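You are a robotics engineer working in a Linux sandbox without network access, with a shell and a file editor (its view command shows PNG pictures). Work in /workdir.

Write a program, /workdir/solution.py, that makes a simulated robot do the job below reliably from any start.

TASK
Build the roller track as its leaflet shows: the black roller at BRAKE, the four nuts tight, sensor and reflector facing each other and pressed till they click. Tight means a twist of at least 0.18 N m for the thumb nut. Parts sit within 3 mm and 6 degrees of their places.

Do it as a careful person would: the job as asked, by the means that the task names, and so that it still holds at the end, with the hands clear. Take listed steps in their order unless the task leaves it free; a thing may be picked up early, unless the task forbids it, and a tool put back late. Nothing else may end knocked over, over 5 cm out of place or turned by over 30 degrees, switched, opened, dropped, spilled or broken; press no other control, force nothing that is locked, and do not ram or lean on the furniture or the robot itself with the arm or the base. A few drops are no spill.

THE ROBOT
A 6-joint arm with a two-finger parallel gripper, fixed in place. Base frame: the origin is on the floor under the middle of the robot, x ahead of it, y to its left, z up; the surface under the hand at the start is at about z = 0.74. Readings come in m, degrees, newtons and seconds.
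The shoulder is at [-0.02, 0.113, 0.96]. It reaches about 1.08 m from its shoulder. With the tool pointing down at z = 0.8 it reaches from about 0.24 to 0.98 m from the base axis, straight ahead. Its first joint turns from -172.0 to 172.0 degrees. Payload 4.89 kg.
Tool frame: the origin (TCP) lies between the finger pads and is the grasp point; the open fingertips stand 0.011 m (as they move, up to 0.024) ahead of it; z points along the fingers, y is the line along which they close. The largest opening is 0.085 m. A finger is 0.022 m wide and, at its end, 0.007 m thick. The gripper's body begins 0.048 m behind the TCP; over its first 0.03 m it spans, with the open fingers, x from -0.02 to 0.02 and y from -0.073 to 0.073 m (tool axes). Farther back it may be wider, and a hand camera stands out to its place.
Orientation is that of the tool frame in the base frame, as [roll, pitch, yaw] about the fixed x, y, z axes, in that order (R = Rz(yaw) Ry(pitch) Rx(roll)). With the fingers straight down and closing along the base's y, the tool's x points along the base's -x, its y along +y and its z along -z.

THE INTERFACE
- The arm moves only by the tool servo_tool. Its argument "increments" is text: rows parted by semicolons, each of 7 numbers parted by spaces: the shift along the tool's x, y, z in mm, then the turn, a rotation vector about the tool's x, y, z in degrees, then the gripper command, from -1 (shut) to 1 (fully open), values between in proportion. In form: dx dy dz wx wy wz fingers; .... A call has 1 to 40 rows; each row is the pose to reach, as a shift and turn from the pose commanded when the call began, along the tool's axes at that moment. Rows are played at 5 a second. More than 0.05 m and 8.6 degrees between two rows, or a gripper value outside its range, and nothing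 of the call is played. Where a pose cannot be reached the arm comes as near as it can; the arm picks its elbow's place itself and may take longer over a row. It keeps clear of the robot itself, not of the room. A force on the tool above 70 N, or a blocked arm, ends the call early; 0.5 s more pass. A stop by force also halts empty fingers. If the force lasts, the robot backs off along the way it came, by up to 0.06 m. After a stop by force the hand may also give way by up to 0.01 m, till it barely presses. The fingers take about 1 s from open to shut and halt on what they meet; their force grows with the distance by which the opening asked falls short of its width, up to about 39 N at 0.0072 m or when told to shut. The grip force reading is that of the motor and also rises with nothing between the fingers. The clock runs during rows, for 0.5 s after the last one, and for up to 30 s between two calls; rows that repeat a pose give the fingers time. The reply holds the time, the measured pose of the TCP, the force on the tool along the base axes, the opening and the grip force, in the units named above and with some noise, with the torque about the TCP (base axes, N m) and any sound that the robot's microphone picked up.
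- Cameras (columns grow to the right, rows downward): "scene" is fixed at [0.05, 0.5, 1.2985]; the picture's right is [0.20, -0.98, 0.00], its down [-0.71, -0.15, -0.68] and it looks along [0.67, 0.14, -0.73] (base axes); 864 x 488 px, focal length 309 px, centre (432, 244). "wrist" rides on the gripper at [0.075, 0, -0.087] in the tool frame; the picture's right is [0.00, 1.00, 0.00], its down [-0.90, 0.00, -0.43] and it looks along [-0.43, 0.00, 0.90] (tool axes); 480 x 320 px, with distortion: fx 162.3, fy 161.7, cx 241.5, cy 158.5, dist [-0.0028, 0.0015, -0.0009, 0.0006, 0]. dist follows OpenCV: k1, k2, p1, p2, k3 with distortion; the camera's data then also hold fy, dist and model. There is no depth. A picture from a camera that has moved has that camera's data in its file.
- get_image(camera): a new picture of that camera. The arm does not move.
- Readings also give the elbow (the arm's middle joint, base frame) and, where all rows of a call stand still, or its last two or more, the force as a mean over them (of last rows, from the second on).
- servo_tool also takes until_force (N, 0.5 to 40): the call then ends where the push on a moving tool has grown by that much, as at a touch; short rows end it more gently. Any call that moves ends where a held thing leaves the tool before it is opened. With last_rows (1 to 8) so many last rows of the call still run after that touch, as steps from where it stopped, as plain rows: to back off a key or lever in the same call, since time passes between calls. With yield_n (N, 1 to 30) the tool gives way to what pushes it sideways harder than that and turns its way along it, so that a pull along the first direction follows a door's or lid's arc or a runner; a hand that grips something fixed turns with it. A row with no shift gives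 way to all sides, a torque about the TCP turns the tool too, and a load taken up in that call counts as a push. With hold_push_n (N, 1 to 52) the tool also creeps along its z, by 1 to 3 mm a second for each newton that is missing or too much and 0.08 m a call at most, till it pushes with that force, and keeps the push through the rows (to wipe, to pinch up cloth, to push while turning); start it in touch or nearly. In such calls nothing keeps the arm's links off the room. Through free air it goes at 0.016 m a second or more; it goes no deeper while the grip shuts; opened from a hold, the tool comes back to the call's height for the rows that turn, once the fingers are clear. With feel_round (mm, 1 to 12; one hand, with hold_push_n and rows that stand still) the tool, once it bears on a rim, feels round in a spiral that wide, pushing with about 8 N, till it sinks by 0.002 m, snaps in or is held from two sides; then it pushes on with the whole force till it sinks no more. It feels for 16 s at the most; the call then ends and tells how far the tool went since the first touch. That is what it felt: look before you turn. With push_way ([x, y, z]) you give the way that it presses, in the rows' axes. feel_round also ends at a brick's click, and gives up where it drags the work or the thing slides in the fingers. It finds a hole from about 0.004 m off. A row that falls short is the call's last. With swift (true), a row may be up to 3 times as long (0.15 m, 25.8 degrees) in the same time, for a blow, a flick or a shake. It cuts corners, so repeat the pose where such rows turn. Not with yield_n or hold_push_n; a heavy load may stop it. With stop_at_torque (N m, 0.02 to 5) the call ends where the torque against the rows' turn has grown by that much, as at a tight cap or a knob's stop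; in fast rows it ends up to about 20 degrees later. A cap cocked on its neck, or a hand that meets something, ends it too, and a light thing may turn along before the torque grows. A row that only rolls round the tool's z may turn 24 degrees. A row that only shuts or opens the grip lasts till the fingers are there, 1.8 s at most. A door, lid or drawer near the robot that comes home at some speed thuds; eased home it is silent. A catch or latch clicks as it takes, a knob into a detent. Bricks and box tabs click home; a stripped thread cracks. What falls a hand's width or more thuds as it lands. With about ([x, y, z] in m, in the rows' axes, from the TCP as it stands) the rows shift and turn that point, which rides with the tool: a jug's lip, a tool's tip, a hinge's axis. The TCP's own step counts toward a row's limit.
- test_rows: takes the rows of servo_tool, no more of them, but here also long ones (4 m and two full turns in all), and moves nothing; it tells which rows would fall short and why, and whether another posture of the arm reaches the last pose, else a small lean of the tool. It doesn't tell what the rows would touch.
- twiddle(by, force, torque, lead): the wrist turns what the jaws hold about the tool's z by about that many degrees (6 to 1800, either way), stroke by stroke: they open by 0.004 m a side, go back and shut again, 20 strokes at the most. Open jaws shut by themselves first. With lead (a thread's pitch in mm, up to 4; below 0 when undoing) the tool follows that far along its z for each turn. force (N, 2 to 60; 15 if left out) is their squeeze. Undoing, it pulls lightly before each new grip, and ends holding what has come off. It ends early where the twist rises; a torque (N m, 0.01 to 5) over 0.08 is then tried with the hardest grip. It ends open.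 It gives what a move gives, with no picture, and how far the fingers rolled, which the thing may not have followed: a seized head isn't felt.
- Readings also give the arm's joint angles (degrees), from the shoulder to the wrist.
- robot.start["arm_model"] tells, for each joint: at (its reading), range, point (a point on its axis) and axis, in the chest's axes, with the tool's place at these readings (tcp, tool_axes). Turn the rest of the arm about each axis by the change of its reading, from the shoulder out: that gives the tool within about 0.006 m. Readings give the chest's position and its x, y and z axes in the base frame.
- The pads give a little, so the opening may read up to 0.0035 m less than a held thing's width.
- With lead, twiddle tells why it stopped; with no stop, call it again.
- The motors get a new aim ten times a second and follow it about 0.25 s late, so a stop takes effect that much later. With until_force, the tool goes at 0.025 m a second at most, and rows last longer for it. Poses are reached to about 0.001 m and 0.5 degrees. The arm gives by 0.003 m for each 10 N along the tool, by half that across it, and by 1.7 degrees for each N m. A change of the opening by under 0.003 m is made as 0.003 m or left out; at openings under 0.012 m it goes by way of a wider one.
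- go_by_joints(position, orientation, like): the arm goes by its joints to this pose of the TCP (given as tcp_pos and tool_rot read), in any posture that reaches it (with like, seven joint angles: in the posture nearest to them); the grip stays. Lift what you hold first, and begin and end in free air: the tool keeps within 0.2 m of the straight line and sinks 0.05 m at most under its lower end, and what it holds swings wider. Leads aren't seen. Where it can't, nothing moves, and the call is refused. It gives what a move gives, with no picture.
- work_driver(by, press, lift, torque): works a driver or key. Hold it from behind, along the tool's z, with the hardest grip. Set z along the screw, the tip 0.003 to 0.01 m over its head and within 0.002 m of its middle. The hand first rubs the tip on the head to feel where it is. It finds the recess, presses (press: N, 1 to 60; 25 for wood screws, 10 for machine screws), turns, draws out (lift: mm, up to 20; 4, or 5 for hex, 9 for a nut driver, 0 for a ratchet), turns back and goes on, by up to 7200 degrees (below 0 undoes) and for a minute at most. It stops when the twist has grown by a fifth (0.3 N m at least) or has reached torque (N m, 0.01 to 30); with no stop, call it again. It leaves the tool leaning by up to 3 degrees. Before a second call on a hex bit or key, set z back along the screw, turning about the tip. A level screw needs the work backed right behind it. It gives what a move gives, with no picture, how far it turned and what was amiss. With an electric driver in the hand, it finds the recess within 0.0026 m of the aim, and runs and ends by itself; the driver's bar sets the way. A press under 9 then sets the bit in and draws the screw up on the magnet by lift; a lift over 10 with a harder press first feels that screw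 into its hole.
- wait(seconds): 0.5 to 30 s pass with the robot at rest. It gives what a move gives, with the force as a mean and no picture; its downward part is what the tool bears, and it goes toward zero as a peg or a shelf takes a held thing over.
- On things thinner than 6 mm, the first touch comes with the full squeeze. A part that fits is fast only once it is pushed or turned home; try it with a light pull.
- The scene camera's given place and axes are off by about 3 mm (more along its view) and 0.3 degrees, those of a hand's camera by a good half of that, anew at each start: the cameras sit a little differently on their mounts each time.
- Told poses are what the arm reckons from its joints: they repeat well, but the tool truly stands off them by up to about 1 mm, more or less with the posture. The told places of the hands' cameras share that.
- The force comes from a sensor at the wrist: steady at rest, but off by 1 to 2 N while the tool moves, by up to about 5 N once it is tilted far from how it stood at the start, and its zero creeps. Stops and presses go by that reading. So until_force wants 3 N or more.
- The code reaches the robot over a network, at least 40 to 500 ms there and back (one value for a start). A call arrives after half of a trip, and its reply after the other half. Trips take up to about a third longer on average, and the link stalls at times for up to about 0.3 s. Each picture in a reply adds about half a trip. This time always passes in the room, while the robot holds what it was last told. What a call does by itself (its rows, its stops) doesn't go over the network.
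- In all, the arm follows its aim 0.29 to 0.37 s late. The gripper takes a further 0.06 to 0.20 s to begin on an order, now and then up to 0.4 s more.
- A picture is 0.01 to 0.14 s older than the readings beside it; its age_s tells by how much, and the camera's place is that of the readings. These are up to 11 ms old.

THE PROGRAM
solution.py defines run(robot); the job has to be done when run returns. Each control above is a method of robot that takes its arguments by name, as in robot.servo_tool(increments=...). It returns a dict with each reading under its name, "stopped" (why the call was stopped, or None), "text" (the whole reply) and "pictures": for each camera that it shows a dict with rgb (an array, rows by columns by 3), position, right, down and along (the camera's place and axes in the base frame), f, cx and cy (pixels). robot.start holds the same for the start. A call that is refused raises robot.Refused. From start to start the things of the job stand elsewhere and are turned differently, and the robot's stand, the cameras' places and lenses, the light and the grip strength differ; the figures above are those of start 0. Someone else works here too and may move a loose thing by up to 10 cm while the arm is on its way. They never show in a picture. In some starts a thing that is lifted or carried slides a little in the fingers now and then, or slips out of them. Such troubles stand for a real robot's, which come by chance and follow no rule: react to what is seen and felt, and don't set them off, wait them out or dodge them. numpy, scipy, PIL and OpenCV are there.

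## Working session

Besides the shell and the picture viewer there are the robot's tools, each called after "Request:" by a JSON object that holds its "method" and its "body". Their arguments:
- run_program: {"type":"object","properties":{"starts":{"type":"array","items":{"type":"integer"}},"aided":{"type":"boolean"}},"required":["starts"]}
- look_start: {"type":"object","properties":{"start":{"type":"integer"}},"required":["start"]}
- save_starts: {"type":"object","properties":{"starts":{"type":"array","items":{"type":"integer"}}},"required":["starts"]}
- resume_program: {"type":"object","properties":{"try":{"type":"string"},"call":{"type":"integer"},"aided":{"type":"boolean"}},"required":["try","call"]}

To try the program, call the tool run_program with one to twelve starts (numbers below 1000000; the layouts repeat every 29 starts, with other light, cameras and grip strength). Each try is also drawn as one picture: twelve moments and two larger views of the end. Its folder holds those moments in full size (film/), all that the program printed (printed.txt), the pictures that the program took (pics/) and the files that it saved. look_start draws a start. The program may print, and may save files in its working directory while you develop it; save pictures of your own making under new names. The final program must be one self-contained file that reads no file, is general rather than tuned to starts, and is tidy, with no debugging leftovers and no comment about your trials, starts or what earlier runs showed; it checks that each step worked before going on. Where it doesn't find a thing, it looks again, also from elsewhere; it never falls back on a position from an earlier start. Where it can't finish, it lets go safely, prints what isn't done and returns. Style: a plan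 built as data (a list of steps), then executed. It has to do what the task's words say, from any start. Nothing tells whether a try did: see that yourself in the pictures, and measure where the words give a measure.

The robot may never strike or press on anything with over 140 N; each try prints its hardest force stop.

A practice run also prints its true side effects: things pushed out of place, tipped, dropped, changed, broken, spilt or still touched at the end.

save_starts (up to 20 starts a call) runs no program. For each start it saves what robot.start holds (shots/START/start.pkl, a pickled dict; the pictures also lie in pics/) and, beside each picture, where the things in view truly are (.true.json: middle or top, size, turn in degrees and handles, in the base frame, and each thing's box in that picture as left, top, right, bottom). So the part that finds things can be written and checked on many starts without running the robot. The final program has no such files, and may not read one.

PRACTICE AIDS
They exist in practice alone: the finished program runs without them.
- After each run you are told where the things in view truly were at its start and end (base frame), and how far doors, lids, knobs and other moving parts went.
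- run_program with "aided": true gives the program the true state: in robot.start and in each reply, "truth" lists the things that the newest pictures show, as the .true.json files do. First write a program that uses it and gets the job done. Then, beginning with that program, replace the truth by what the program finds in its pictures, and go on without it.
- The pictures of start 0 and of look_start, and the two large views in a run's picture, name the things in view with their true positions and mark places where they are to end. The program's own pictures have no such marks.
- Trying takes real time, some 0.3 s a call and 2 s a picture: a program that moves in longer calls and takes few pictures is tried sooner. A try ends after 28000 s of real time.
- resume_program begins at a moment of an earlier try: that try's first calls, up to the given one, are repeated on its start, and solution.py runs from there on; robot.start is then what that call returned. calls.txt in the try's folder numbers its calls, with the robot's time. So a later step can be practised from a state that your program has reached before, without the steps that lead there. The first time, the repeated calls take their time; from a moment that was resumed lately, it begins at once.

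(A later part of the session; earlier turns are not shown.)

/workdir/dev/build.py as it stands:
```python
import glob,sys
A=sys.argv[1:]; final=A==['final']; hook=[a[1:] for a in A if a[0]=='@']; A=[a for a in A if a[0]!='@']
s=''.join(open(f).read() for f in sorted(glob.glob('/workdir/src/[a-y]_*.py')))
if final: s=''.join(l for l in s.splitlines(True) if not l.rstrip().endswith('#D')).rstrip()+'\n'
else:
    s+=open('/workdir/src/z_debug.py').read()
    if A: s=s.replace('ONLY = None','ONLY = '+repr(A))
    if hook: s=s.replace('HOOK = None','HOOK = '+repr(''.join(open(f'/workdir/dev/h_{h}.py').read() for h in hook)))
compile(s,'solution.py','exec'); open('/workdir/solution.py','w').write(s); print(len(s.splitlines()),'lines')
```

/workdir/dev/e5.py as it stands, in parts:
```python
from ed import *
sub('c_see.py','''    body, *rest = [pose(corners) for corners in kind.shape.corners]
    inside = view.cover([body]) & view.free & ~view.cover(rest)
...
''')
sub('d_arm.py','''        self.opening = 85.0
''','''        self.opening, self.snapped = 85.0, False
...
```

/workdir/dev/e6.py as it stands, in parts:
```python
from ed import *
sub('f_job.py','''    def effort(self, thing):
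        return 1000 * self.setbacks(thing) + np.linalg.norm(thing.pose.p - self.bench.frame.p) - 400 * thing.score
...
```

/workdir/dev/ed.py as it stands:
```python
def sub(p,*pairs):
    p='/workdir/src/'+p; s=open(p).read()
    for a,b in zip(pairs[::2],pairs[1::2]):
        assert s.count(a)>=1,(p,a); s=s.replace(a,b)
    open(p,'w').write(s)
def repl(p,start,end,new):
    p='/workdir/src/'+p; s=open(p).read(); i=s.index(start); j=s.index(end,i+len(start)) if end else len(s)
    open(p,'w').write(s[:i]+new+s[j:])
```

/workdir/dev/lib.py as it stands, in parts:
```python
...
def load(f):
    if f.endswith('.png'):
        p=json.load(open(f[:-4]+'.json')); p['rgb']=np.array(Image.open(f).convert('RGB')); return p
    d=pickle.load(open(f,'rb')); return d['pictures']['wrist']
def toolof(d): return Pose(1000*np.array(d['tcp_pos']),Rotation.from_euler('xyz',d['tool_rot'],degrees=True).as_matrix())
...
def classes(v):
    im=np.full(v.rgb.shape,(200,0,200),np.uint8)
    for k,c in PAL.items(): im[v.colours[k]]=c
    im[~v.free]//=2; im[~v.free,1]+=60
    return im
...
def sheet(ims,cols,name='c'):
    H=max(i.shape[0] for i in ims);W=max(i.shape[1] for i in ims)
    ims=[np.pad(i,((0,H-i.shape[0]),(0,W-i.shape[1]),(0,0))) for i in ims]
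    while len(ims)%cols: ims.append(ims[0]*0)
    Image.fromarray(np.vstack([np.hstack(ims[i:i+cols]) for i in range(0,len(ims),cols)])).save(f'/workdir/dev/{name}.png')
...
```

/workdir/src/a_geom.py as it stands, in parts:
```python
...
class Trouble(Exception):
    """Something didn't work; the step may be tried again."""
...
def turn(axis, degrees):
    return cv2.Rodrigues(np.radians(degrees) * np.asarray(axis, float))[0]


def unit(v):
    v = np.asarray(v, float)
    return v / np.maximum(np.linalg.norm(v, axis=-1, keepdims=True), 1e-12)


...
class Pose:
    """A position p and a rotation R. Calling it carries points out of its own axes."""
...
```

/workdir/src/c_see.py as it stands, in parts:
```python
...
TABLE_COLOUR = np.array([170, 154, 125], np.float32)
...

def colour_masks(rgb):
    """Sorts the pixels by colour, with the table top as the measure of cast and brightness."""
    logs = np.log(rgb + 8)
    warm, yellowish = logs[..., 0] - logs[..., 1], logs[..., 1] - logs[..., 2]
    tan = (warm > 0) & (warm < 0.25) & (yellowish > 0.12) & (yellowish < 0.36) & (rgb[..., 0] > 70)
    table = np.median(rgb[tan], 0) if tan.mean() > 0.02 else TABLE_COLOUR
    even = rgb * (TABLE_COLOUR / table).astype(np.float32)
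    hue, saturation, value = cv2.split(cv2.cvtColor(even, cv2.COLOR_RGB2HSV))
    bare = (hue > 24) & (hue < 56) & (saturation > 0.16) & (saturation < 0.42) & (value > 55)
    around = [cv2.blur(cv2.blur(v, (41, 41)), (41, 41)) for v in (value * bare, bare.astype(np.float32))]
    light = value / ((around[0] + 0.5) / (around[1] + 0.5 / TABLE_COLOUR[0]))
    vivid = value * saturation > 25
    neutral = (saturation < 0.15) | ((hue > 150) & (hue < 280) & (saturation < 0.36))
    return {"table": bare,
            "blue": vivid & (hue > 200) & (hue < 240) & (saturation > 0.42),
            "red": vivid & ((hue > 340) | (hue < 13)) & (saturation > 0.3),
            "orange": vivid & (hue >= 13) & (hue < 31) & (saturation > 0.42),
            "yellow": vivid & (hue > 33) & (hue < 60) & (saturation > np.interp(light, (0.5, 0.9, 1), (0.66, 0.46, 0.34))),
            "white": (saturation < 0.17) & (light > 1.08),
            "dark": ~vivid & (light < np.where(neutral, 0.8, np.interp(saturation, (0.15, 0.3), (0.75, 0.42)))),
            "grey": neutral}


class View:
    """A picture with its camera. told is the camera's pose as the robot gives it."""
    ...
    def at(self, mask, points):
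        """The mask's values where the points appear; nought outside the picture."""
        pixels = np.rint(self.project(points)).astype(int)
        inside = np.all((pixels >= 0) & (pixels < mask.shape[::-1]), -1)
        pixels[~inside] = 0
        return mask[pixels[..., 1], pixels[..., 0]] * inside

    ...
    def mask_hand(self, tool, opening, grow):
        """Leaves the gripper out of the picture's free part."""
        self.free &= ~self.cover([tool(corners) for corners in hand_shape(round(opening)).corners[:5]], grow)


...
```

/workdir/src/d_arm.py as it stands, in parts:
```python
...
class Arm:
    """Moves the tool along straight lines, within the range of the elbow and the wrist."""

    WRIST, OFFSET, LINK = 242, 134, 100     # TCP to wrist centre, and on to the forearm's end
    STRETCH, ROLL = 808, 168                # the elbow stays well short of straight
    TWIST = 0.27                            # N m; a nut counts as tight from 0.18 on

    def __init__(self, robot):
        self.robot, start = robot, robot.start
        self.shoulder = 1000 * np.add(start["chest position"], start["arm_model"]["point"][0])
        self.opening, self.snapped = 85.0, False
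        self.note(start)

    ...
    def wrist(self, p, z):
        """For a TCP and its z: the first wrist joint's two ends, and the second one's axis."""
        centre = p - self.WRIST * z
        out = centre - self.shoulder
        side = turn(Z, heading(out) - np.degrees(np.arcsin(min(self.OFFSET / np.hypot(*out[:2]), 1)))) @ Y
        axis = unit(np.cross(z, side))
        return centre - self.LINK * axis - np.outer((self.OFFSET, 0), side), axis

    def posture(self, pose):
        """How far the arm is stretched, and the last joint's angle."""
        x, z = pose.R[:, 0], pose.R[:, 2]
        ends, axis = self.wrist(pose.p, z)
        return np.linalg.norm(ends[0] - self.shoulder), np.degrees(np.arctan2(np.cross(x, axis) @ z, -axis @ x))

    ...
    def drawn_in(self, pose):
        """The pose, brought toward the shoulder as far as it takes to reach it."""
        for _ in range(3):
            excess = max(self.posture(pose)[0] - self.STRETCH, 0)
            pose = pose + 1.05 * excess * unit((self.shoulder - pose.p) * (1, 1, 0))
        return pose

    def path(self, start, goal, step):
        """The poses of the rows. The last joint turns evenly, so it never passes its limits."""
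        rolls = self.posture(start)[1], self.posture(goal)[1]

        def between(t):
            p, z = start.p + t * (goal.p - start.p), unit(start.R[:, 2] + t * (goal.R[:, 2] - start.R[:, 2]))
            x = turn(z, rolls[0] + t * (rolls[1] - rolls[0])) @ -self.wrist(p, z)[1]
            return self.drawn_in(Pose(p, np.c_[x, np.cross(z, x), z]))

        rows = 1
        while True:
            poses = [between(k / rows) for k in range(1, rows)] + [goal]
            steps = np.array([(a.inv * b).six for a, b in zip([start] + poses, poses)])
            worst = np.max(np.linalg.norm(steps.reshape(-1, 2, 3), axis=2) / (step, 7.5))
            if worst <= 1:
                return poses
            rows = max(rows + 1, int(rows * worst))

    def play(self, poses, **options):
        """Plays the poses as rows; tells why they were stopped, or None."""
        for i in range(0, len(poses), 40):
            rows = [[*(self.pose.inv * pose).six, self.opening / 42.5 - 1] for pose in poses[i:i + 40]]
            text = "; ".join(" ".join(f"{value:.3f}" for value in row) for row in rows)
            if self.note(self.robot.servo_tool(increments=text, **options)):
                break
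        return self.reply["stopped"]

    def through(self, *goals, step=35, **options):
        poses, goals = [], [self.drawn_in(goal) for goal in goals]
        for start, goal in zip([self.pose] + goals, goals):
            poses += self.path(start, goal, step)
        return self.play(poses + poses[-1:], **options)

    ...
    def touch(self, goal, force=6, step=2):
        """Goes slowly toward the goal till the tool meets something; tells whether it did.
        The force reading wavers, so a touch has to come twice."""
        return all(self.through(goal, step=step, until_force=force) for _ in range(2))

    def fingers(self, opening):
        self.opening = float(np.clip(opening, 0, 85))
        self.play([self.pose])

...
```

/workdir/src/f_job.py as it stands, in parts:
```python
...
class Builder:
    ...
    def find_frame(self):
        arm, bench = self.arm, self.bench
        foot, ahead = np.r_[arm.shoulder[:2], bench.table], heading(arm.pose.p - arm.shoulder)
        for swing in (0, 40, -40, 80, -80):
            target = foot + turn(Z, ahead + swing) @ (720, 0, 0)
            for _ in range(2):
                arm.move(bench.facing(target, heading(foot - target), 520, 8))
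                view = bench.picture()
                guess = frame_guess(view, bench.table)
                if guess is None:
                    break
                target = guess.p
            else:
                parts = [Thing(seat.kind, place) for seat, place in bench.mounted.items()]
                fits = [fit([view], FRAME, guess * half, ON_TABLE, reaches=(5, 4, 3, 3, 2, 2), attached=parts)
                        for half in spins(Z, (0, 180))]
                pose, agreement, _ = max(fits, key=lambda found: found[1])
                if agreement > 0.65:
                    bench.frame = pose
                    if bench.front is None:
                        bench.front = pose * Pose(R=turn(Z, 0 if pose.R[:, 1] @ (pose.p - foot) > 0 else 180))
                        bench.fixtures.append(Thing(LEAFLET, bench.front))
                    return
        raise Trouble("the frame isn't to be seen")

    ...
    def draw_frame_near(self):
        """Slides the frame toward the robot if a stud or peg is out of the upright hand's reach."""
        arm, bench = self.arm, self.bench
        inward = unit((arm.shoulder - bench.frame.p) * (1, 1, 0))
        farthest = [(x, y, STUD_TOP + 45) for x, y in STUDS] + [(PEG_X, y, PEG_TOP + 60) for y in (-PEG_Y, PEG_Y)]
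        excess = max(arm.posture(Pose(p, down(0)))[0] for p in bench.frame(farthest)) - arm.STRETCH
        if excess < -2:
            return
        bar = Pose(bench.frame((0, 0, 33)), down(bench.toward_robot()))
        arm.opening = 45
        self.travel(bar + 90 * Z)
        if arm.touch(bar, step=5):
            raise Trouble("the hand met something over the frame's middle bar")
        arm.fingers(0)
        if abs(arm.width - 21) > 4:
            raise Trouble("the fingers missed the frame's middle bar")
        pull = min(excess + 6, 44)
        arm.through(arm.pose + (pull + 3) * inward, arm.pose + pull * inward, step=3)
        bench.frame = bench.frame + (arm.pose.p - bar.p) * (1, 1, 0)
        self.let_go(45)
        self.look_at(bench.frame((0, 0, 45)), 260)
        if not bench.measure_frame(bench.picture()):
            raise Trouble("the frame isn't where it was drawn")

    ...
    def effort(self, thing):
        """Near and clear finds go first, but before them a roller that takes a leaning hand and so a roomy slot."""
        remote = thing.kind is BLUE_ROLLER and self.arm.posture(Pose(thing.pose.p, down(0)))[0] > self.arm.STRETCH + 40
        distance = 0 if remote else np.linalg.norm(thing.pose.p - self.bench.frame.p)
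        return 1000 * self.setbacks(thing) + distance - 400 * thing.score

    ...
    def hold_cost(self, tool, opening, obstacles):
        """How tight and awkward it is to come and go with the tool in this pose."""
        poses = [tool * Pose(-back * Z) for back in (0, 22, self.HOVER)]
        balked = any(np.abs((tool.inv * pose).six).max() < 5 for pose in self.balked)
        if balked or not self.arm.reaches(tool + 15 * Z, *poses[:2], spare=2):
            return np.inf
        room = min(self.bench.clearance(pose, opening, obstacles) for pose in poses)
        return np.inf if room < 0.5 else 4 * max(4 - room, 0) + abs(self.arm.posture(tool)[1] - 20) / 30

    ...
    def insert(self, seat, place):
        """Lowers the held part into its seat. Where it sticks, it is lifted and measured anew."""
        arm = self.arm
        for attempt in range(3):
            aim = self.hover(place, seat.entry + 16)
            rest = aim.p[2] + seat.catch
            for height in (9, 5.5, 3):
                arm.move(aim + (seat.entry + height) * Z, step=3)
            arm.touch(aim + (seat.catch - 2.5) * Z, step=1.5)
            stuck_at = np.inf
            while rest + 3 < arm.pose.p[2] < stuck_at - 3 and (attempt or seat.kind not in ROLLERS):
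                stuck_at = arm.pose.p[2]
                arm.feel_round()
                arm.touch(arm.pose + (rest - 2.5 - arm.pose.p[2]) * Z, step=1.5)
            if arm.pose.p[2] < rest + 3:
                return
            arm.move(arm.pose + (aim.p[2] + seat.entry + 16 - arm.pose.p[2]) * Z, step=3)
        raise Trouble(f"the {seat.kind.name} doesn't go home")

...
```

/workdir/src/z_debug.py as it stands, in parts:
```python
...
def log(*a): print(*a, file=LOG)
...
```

Request:
{"method": "save_starts", "body": {"starts": [1040,1041,1042,1043,1044,1045,1046,1047,1048,1049,1050,1051,1052,1053,1054,1055,1056,1057,1058,1059]}}

```text
shots/1040: start.pkl, pics/000_scene.true.json, pics/000_wrist.true.json
shots/1041: start.pkl, pics/000_scene.true.json, pics/000_wrist.true.json
shots/1042: start.pkl, pics/000_scene.true.json, pics/000_wrist.true.json
shots/1043: start.pkl, pics/000_scene.true.json, pics/000_wrist.true.json
shots/1044: start.pkl, pics/000_scene.true.json, pics/000_wrist.true.json
shots/1045: start.pkl, pics/000_scene.true.json, pics/000_wrist.true.json
shots/1046: start.pkl, pics/000_scene.true.json, pics/000_wrist.true.json
shots/1047: start.pkl, pics/000_scene.true.json, pics/000_wrist.true.json
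shots/1048: start.pkl, pics/000_scene.true.json, pics/000_wrist.true.json
shots/1049: start.pkl, pics/000_scene.true.json, pics/000_wrist.true.json
shots/1050: start.pkl, pics/000_scene.true.json, pics/000_wrist.true.json
shots/1051: start.pkl, pics/000_scene.true.json, pics/000_wrist.true.json
shots/1052: start.pkl, pics/000_scene.true.json, pics/000_wrist.true.json
shots/1053: start.pkl, pics/000_scene.true.json, pics/000_wrist.true.json
shots/1054: start.pkl, pics/000_scene.true.json, pics/000_wrist.true.json
shots/1055: start.pkl, pics/000_scene.true.json, pics/000_wrist.true.json
shots/1056: start.pkl, pics/000_scene.true.json, pics/000_wrist.true.json
shots/1057: start.pkl, pics/000_scene.true.json, pics/000_wrist.true.json
shots/1058: start.pkl, pics/000_scene.true.json, pics/000_wrist.true.json
shots/1059: start.pkl, pics/000_scene.true.json, pics/000_wrist.true.json
```

Request:
{"method": "save_starts", "body": {"starts": [1060,1061,1062,1063,1064,1065,1066,1067,1068,1069,1070,1071,1072,1073,1074,1075,1076,1077,1078,1079]}}

```text
shots/1060: start.pkl, pics/000_scene.true.json, pics/000_wrist.true.json
shots/1061: start.pkl, pics/000_scene.true.json, pics/000_wrist.true.json
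shots/1062: start.pkl, pics/000_scene.true.json, pics/000_wrist.true.json
shots/1063: start.pkl, pics/000_scene.true.json, pics/000_wrist.true.json
shots/1064: start.pkl, pics/000_scene.true.json, pics/000_wrist.true.json
shots/1065: start.pkl, pics/000_scene.true.json, pics/000_wrist.true.json
shots/1066: start.pkl, pics/000_scene.true.json, pics/000_wrist.true.json
shots/1067: start.pkl, pics/000_scene.true.json, pics/000_wrist.true.json
shots/1068: start.pkl, pics/000_scene.true.json, pics/000_wrist.true.json
shots/1069: start.pkl, pics/000_scene.true.json, pics/000_wrist.true.json
shots/1070: start.pkl, pics/000_scene.true.json, pics/000_wrist.true.json
shots/1071: start.pkl, pics/000_scene.true.json, pics/000_wrist.true.json
shots/1072: start.pkl, pics/000_scene.true.json, pics/000_wrist.true.json
shots/1073: start.pkl, pics/000_scene.true.json, pics/000_wrist.true.json
shots/1074: start.pkl, pics/000_scene.true.json, pics/000_wrist.true.json
shots/1075: start.pkl, pics/000_scene.true.json, pics/000_wrist.true.json
shots/1076: start.pkl, pics/000_scene.true.json, pics/000_wrist.true.json
shots/1077: start.pkl, pics/000_scene.true.json, pics/000_wrist.true.json
shots/1078: start.pkl, pics/000_scene.true.json, pics/000_wrist.true.json
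shots/1079: start.pkl, pics/000_scene.true.json, pics/000_wrist.true.json
```

Request:
{"method": "save_starts", "body": {"starts": [1080,1081,1082,1083,1084,1085,1086,1087,1088,1089,1090,1091,1092,1093,1094,1095,1096,1097,1098,1099]}}

```text
shots/1080: start.pkl, pics/000_scene.true.json, pics/000_wrist.true.json
shots/1081: start.pkl, pics/000_scene.true.json, pics/000_wrist.true.json
shots/1082: start.pkl, pics/000_scene.true.json, pics/000_wrist.true.json
shots/1083: start.pkl, pics/000_scene.true.json, pics/000_wrist.true.json
shots/1084: start.pkl, pics/000_scene.true.json, pics/000_wrist.true.json
shots/1085: start.pkl, pics/000_scene.true.json, pics/000_wrist.true.json
shots/1086: start.pkl, pics/000_scene.true.json, pics/000_wrist.true.json
shots/1087: start.pkl, pics/000_scene.true.json, pics/000_wrist.true.json
shots/1088: start.pkl, pics/000_scene.true.json, pics/000_wrist.true.json
shots/1089: start.pkl, pics/000_scene.true.json, pics/000_wrist.true.json
shots/1090: start.pkl, pics/000_scene.true.json, pics/000_wrist.true.json
shots/1091: start.pkl, pics/000_scene.true.json, pics/000_wrist.true.json
shots/1092: start.pkl, pics/000_scene.true.json, pics/000_wrist.true.json
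shots/1093: start.pkl, pics/000_scene.true.json, pics/000_wrist.true.json
shots/1094: start.pkl, pics/000_scene.true.json, pics/000_wrist.true.json
shots/1095: start.pkl, pics/000_scene.true.json, pics/000_wrist.true.json
shots/1096: start.pkl, pics/000_scene.true.json, pics/000_wrist.true.json
shots/1097: start.pkl, pics/000_scene.true.json, pics/000_wrist.true.json
shots/1098: start.pkl, pics/000_scene.true.json, pics/000_wrist.true.json
shots/1099: start.pkl, pics/000_scene.true.json, pics/000_wrist.true.json
```

```bash
cd /workdir/dev; cat > t51.py <<'EOF'
from lib import *
def truth(s):
    T=json.load(open(glob.glob(f'/workdir/shots/{s}/pics/*scene.true.json')[0])); T=T if isinstance(T,list) else T.get('things',T)
    T2=json.load(open(glob.glob(f'/workdir/shots/{s}/pics/*wrist.true.json')[0])); T2=T2 if isinstance(T2,list) else T2.get('things',T2)
    return T+T2
STARTS=sorted(int(os.path.basename(d)) for d in glob.glob('/workdir/shots/*'))
if __name__=='__main__':
  rows=[]
  for s in STARTS:
    st=pickle.load(open(f'/workdir/shots/{s}/start.pkl','rb')); v=View(st['pictures']['wrist']); tool=toolof(st); v.mask_hand(tool,85,7)
    t=[t for t in truth(s) if t['name'].startswith('track')][0]; F=Pose([*(1000*np.array(t['centre'][:2])),740],turn(Z,t['yaw']))
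    g=F([(x,y,0) for x,y in product(range(-450,451,8),range(-260,-90,8))])
    ok=v.at(v.free,g); c=np.array([v.at(v.rgb[...,k],g)[ok] for k in range(3)]).T
    L=np.log(c+8); w,y=L[:,0]-L[:,1],L[:,1]-L[:,2]; m=np.median(c,0); mw,my=np.median(w),np.median(y)
    logs=np.log(v.rgb+8); W,Yy=logs[...,0]-logs[...,1],logs[...,1]-logs[...,2]
    tab=(abs(W-mw)<.03)&(abs(Yy-my)<.04)&v.free
    raw=st['pictures']['wrist']['rgb'].astype(np.float32)[...,1]
    noise=np.median(np.abs(cv2.Laplacian(raw,-1))[tab])/.6745/20**.5
    gx=np.hypot(cv2.Sobel(raw,-1,1,0),cv2.Sobel(raw,-1,0,1))/8; edge=cv2.dilate((~v.free).astype(np.uint8),np.ones((3,3)))>0
    rng=cv2.dilate(raw,np.ones((11,11)))-cv2.erode(raw,np.ones((11,11))); mx=cv2.dilate(gx,np.ones((5,5)))
    sharp=np.median((mx/np.maximum(rng,1))[(rng>100)&(gx==mx)&~v.free])
    rows.append((s,m[0],mw,my,tab.mean(),noise,sharp,np.mean(c[:,0]>250),ok.sum()))
  R=np.array(rows); np.save('cast.npy',R)
  for k,n in enumerate(('R','warm','yel','share','noise','sharp','clip','n'),1):
    o=np.argsort(R[:,k]); print(n,np.percentile(R[:,k],(5,50,95)).round(3),'sd',R[:,k].std().round(3),'low',[(int(R[i,0]),round(float(R[i,k]),3)) for i in o[:5]],'high',[(int(R[i,0]),round(float(R[i,k]),3)) for i in o[-5:]])
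  print(np.corrcoef(R[:,2],R[:,3])[0,1])
EOF
python3 t51.py
```

```text
R [147.07 182.31 234.26] sd 25.991 low [(1010, 132.831), (1045, 141.056), (0, 144.272), (1086, 144.346), (61, 144.608)] high [(1095, 253.457), (1090, 253.696), (31, 253.95), (1092, 254.17), (1053, 254.362)]
warm [0.04 0.1  0.15] sd 0.036 low [(61, -0.065), (14, 0.024), (2, 0.026), (62, 0.028), (1086, 0.035)] high [(32, 0.162), (26, 0.163), (1004, 0.168), (1090, 0.174), (1048, 0.221)]
yel [0.12 0.2  0.26] sd 0.045 low [(61, 0.032), (62, 0.069), (2, 0.069), (1060, 0.075), (1017, 0.075)] high [(1027, 0.262), (1048, 0.27), (32, 0.273), (1023, 0.278), (1049, 0.298)]
share [0.07 0.19 0.27] sd 0.058 low [(1017, 0.023), (1046, 0.032), (1018, 0.046), (61, 0.048), (1060, 0.049)] high [(1057, 0.275), (1000, 0.289), (1047, 0.291), (1087, 0.296), (32, 0.299)]
noise [0.66 0.99 1.99] sd 0.686 low [(0, 0.663), (1, 0.663), (7, 0.663), (11, 0.663), (15, 0.663)] high [(1018, 3.315), (1089, 3.647), (2, 3.978), (1060, 3.978), (1017, 5.636)]
sharp [0.3  0.36 0.41] sd 0.035 low [(1067, 0.275), (1087, 0.286), (1039, 0.29), (36, 0.29), (8, 0.293)] high [(1050, 0.418), (1083, 0.425), (1060, 0.429), (1059, 0.43), (26, 0.433)]
clip [0.   0.   0.23] sd 0.136 low [(0, 0.0), (1, 0.0), (2, 0.0), (3, 0.0), (7, 0.0)] high [(1090, 0.66), (31, 0.663), (1095, 0.68), (1092, 0.719), (1053, 0.873)]
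n [ 870.65 1637.5  2228.95] sd 404.549 low [(3, 500.0), (61, 517.0), (1002, 784.0), (1046, 809.0), (1018, 826.0)] high [(1052, 2304.0), (95, 2338.0), (1088, 2338.0), (36, 2356.0), (1064, 2395.0)]
0.7827718685175027
```

```bash
cd /workdir/dev; rm -f c.png; cat > t52.py <<'EOF'
from lib import *
ims=[]
for s in map(int,sys.argv[1:]):
    st=pickle.load(open(f'/workdir/shots/{s}/start.pkl','rb')); v=View(st['pictures']['wrist']); v.mask_hand(toolof(st),85,7)
    a=np.array(st['pictures']['wrist']['rgb']); cv2.putText(a,str(s),(5,20),0,.7,(255,0,255),2)
    ims.append(np.vstack([a[:230],classes(v)[:230]]))
sheet(ims,3)
EOF
python3 t52.py 1053 1092 1095 31 1090 61 1017 1048 1010
```

```text
(no output)
```

View /workdir/dev/c.png

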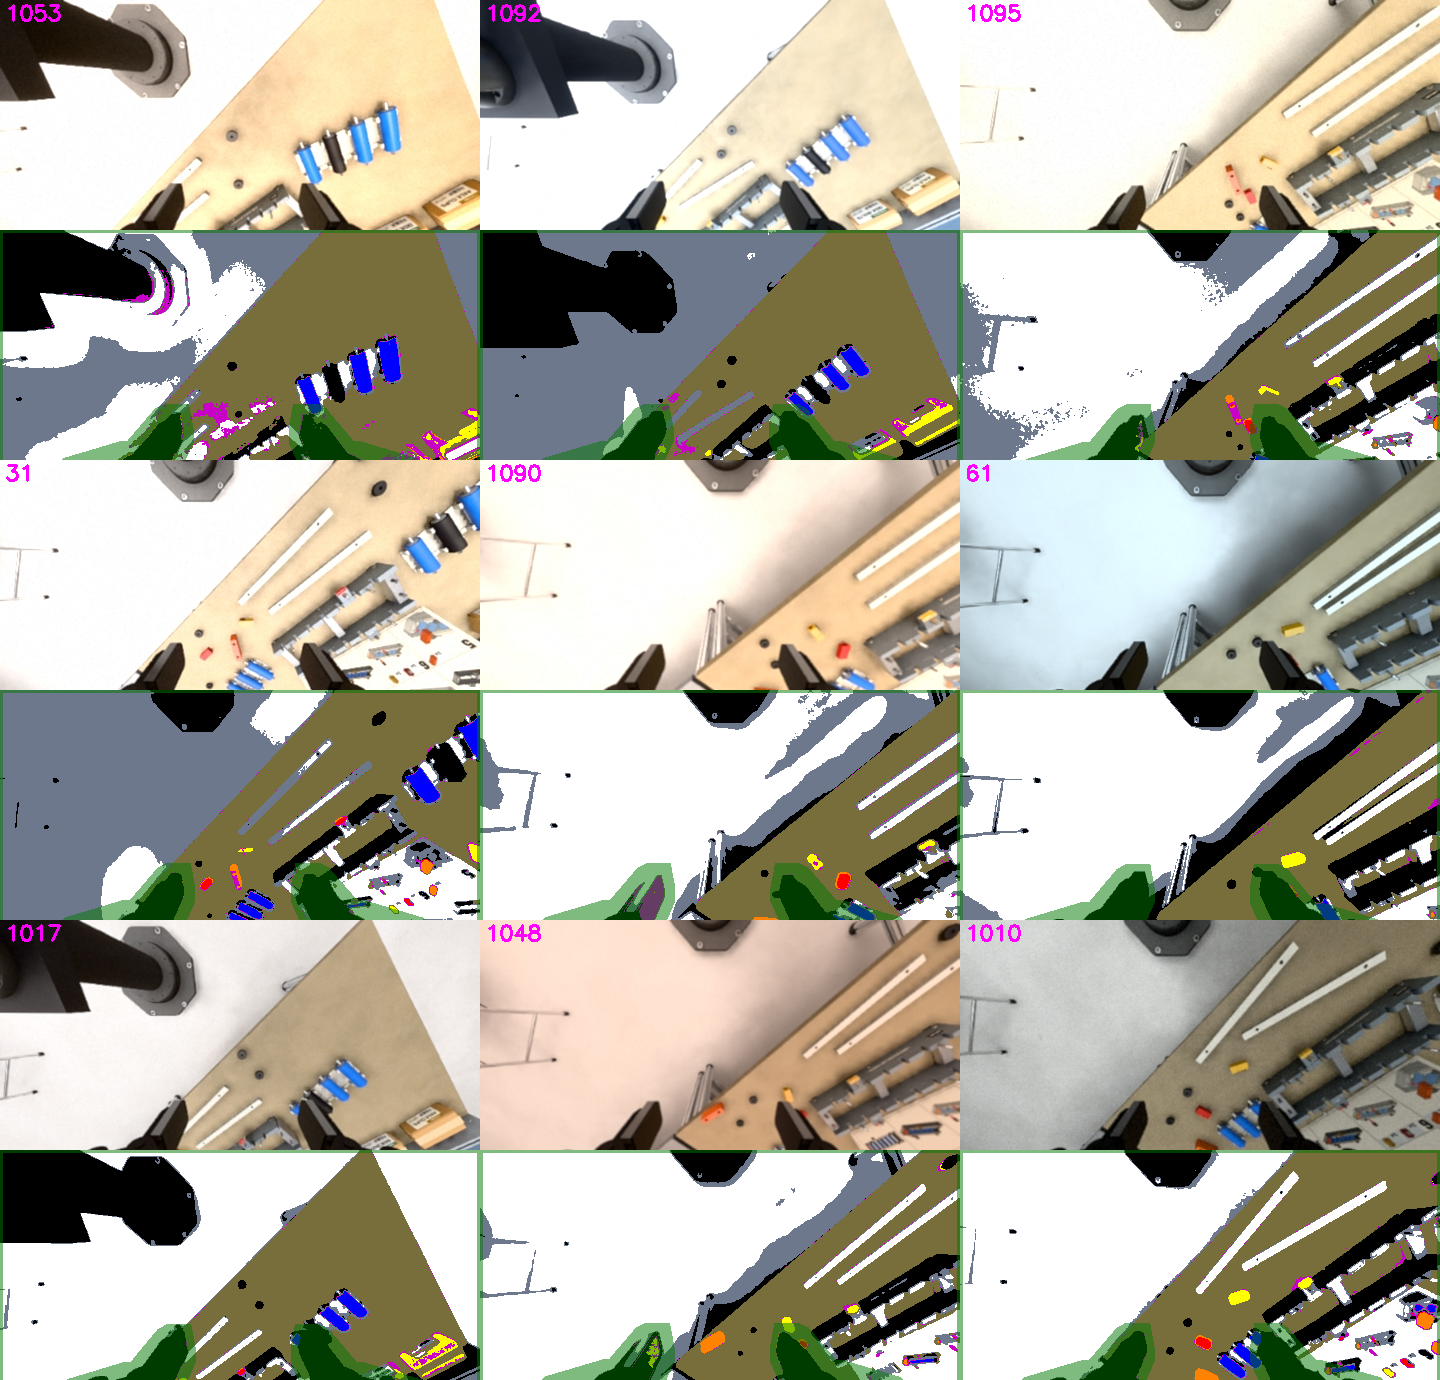

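```bash
cd /workdir/dev; cat > t53.py <<'EOF'
from t51 import *
from scipy.ndimage import gaussian_filter, maximum_filter
rows=[]
for s in STARTS:
    st=pickle.load(open(f'/workdir/shots/{s}/start.pkl','rb')); v=View(st['pictures']['wrist']); v.mask_hand(toolof(st),85,7)
    c=-np.diff(np.log(v.rgb+8)); lit=(v.rgb[...,0]>70)&v.free
    H,a,b=np.histogram2d(*c[lit].T,bins=(100,100),range=((-.2,.3),(-.15,.45))); H=gaussian_filter(H,2)
    P=[(H[i,j],a[i]+.0025,b[j]+.003) for i,j in np.argwhere((H==maximum_filter(H,9))&(H>H.max()*.01))]
    P.sort(reverse=True); P=P[:3]; tab=max(P,key=lambda p:p[2]); fl=max([p for p in P if p[2]<tab[2]-.08])
    rows.append((s,*tab[1:],*fl[1:]))
R=np.array(rows); print(R[:,1:].mean(0),R[:,1:].std(0),np.corrcoef(R[:,1],R[:,2])[0,1])
for k in (0,.3,.5,.7,.9):
    t,f=R[:,2]-k*R[:,1],R[:,4]-k*R[:,3]; print(k,np.round([t.mean(),t.std(),t.min(),t.max(),f.mean(),f.std(),f.max()],3).tolist(),R[t.argmin(),0],R[f.argmax(),0])
print(R[:,1].min(),R[:,1].max())
EOF
python3 t53.py
```

```text
[0.1  0.21 0.01 0.01] [0.03 0.04 0.03 0.03] 0.728639037509405
0 [0.208, 0.039, 0.075, 0.309, 0.011, 0.029, 0.081] 62.0 32.0
0.3 [0.176, 0.032, 0.065, 0.266, 0.008, 0.024, 0.077] 62.0 32.0
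0.5 [0.155, 0.029, 0.059, 0.238, 0.006, 0.022, 0.075] 62.0 32.0
0.7 [0.134, 0.027, 0.052, 0.209, 0.004, 0.022, 0.073] 62.0 1049.0
0.9 [0.113, 0.027, 0.041, 0.181, 0.002, 0.023, 0.073] 1081.0 1049.0
-0.0025000000000000044 0.22249999999999998
```

```bash
cd /workdir/dev; cat > e7.py <<'EOF'
from ed import *
repl('c_see.py','def colour_masks(rgb):','    hue, saturation, value','''def table_colour(rgb):
    """Of the pale colours that fill much of the picture, the table top's is the most yellowish."""
    warm, yellowish = -np.diff(np.log(rgb + 8)).transpose(2, 0, 1)
    pale = (rgb[..., 0] > 70) & (warm > -0.08) & (warm < 0.32)
    counts, bins = np.histogram(yellowish[pale], 20, (0.02, 0.42))
    tan = pale & (np.abs(yellowish - bins[:-1][counts >= 0.15 * counts.max()][-1] + 0.02) < 0.08)
    return np.median(rgb[tan], 0) if tan.mean() > 0.02 else TABLE_COLOUR


def colour_masks(rgb):
    """Sorts the pixels by colour, with the table top as the measure of cast and brightness."""
    even = rgb * (TABLE_COLOUR / table_colour(rgb)).astype(np.float32)
''')
sub('c_see.py','"white": (saturation < 0.17) & (light > 1.08),','"white": (saturation < 0.17) & ((light > 1.08) | (rgb.min(2) > 240)),')
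repl('d_arm.py','    def path(self','    def play(','''    def path(self, start, goal, step):
        """The poses of the rows. The last joint turns evenly, so it never passes its limits."""
        rolls = self.posture(start)[1], self.posture(goal)[1]

        def between(t):
            p, z = start.p + t * (goal.p - start.p), unit(start.R[:, 2] + t * (goal.R[:, 2] - start.R[:, 2]))
            x = turn(z, rolls[0] + t * (rolls[1] - rolls[0])) @ -self.wrist(p, z)[1]
            return Pose(p, np.c_[x, np.cross(z, x), z])

        rows = 1
        while rows < 200:
            poses = [between(k / rows) for k in range(1, rows)] + [goal]
            steps = np.array([(a.inv * b).six for a, b in zip([start] + poses, poses)])
            worst = np.max(np.linalg.norm(steps.reshape(-1, 2, 3), axis=2) / (step, 7.5))
            if worst <= 1:
                return [self.drawn_in(pose) for pose in poses]
            rows = max(rows + 1, int(rows * worst))
        raise Trouble("the arm has no smooth way there")

''')
sub('d_arm.py','STRETCH, ROLL = 808, 168                # the elbow stays well short of straight','STRETCH, ROLL = 812, 168                # the elbow stays short of straight',
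'''    def fingers(self''','''    def sink(self, goal):
        """Goes slowly down toward the goal for as long as the tool gets any lower."""
        height = np.inf
        while self.pose.p[2] < height - 1:
            height = self.pose.p[2]
            if not self.through(goal, step=1.5, until_force=6):
                return

    def fingers(self''')
sub('f_job.py','arm.touch(aim + (seat.catch - 2.5) * Z, step=1.5)','arm.sink(aim + (seat.catch - 2.5) * Z)',
'arm.touch(arm.pose + (rest - 2.5 - arm.pose.p[2]) * Z, step=1.5)','arm.sink(arm.pose + (rest - 2.5 - arm.pose.p[2]) * Z)',
'spare=2)','spare=5)','if excess < -2:','if excess < -6:','min(excess + 6, 44)','min(excess + 10, 44)','self.arm.STRETCH + 40','self.arm.STRETCH + 35')
EOF
python3 e7.py; cat > t54.py <<'EOF'
from lib import *
rng=np.random.default_rng(0); bad=0;n=0;E=[]
def old(rgb):
    logs=np.log(rgb+8); W,Yy=logs[...,0]-logs[...,1],logs[...,1]-logs[...,2]
    return np.median(rgb[(W>0)&(W<.25)&(Yy>.12)&(Yy<.36)&(rgb[...,0]>70)],0)
ch=lambda c:-np.diff(np.log(c+8))
for r in sorted(glob.glob('/workdir/runs/02[3459]_*')):
    if r.endswith('t62'): continue
    fs=sorted(glob.glob(f'{r}/v*.pkl'))
    for f in fs[:12:2]+fs[12::12]:
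        d=pickle.load(open(f,'rb'))
        if 'pic' not in d or d['pic'] is None: continue
        rgb=cv2.GaussianBlur(d['pic']['rgb'].astype(np.float32),(0,0),.6); t=old(rgb); c=ch(t)
        E.append(np.r_[ch(table_colour(rgb))-c,table_colour(rgb)[0]/t[0]-1])
        for w,y in ((0,.07),(.22,.33),(0,.2),(.17,.12)):
            g=np.exp([w-c[0],0,c[1]-y]).astype(np.float32)**1.05; im=np.minimum(rgb*g,255); e=ch(table_colour(im))-ch(t*g); n+=1
            if abs(e).max()>.03: bad+=1; print(f[14:],(w,y),e)
print(n,bad,np.abs(E).max(0),np.std(E,0))
EOF
python3 t54.py | tail -30
```

```text
023_start27/v349.pkl (0, 0.07) [0.02 0.03]
023_start27/v349.pkl (0, 0.2) [0.02 0.03]
023_start27/v349.pkl (0.17, 0.12) [0.02 0.03]
024_start4/v435.pkl (0.22, 0.33) [-0.06 -0.  ]
024_start9/v457.pkl (0.22, 0.33) [-0.06 -0.  ]
025_start43/v002.pkl (0.22, 0.33) [-0.04  0.  ]
025_start43/v137.pkl (0.22, 0.33) [-0.06  0.  ]
025_start43/v345.pkl (0.22, 0.33) [-0.08  0.  ]
025_start43/v382.pkl (0.22, 0.33) [-0.06  0.  ]
1992 9 [0.02 0.03 0.09] [0.   0.   0.01]
```

```bash
cd /workdir/dev; python3 - <<'EOF'
from ed import *
sub('f_job.py','for swing in (0, 40, -40, 80, -80):','for swing in (0, 40, 0, -40, -80, -20, 30, 80):')
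EOF
python3 build.py
```

```text
1560 lines
```

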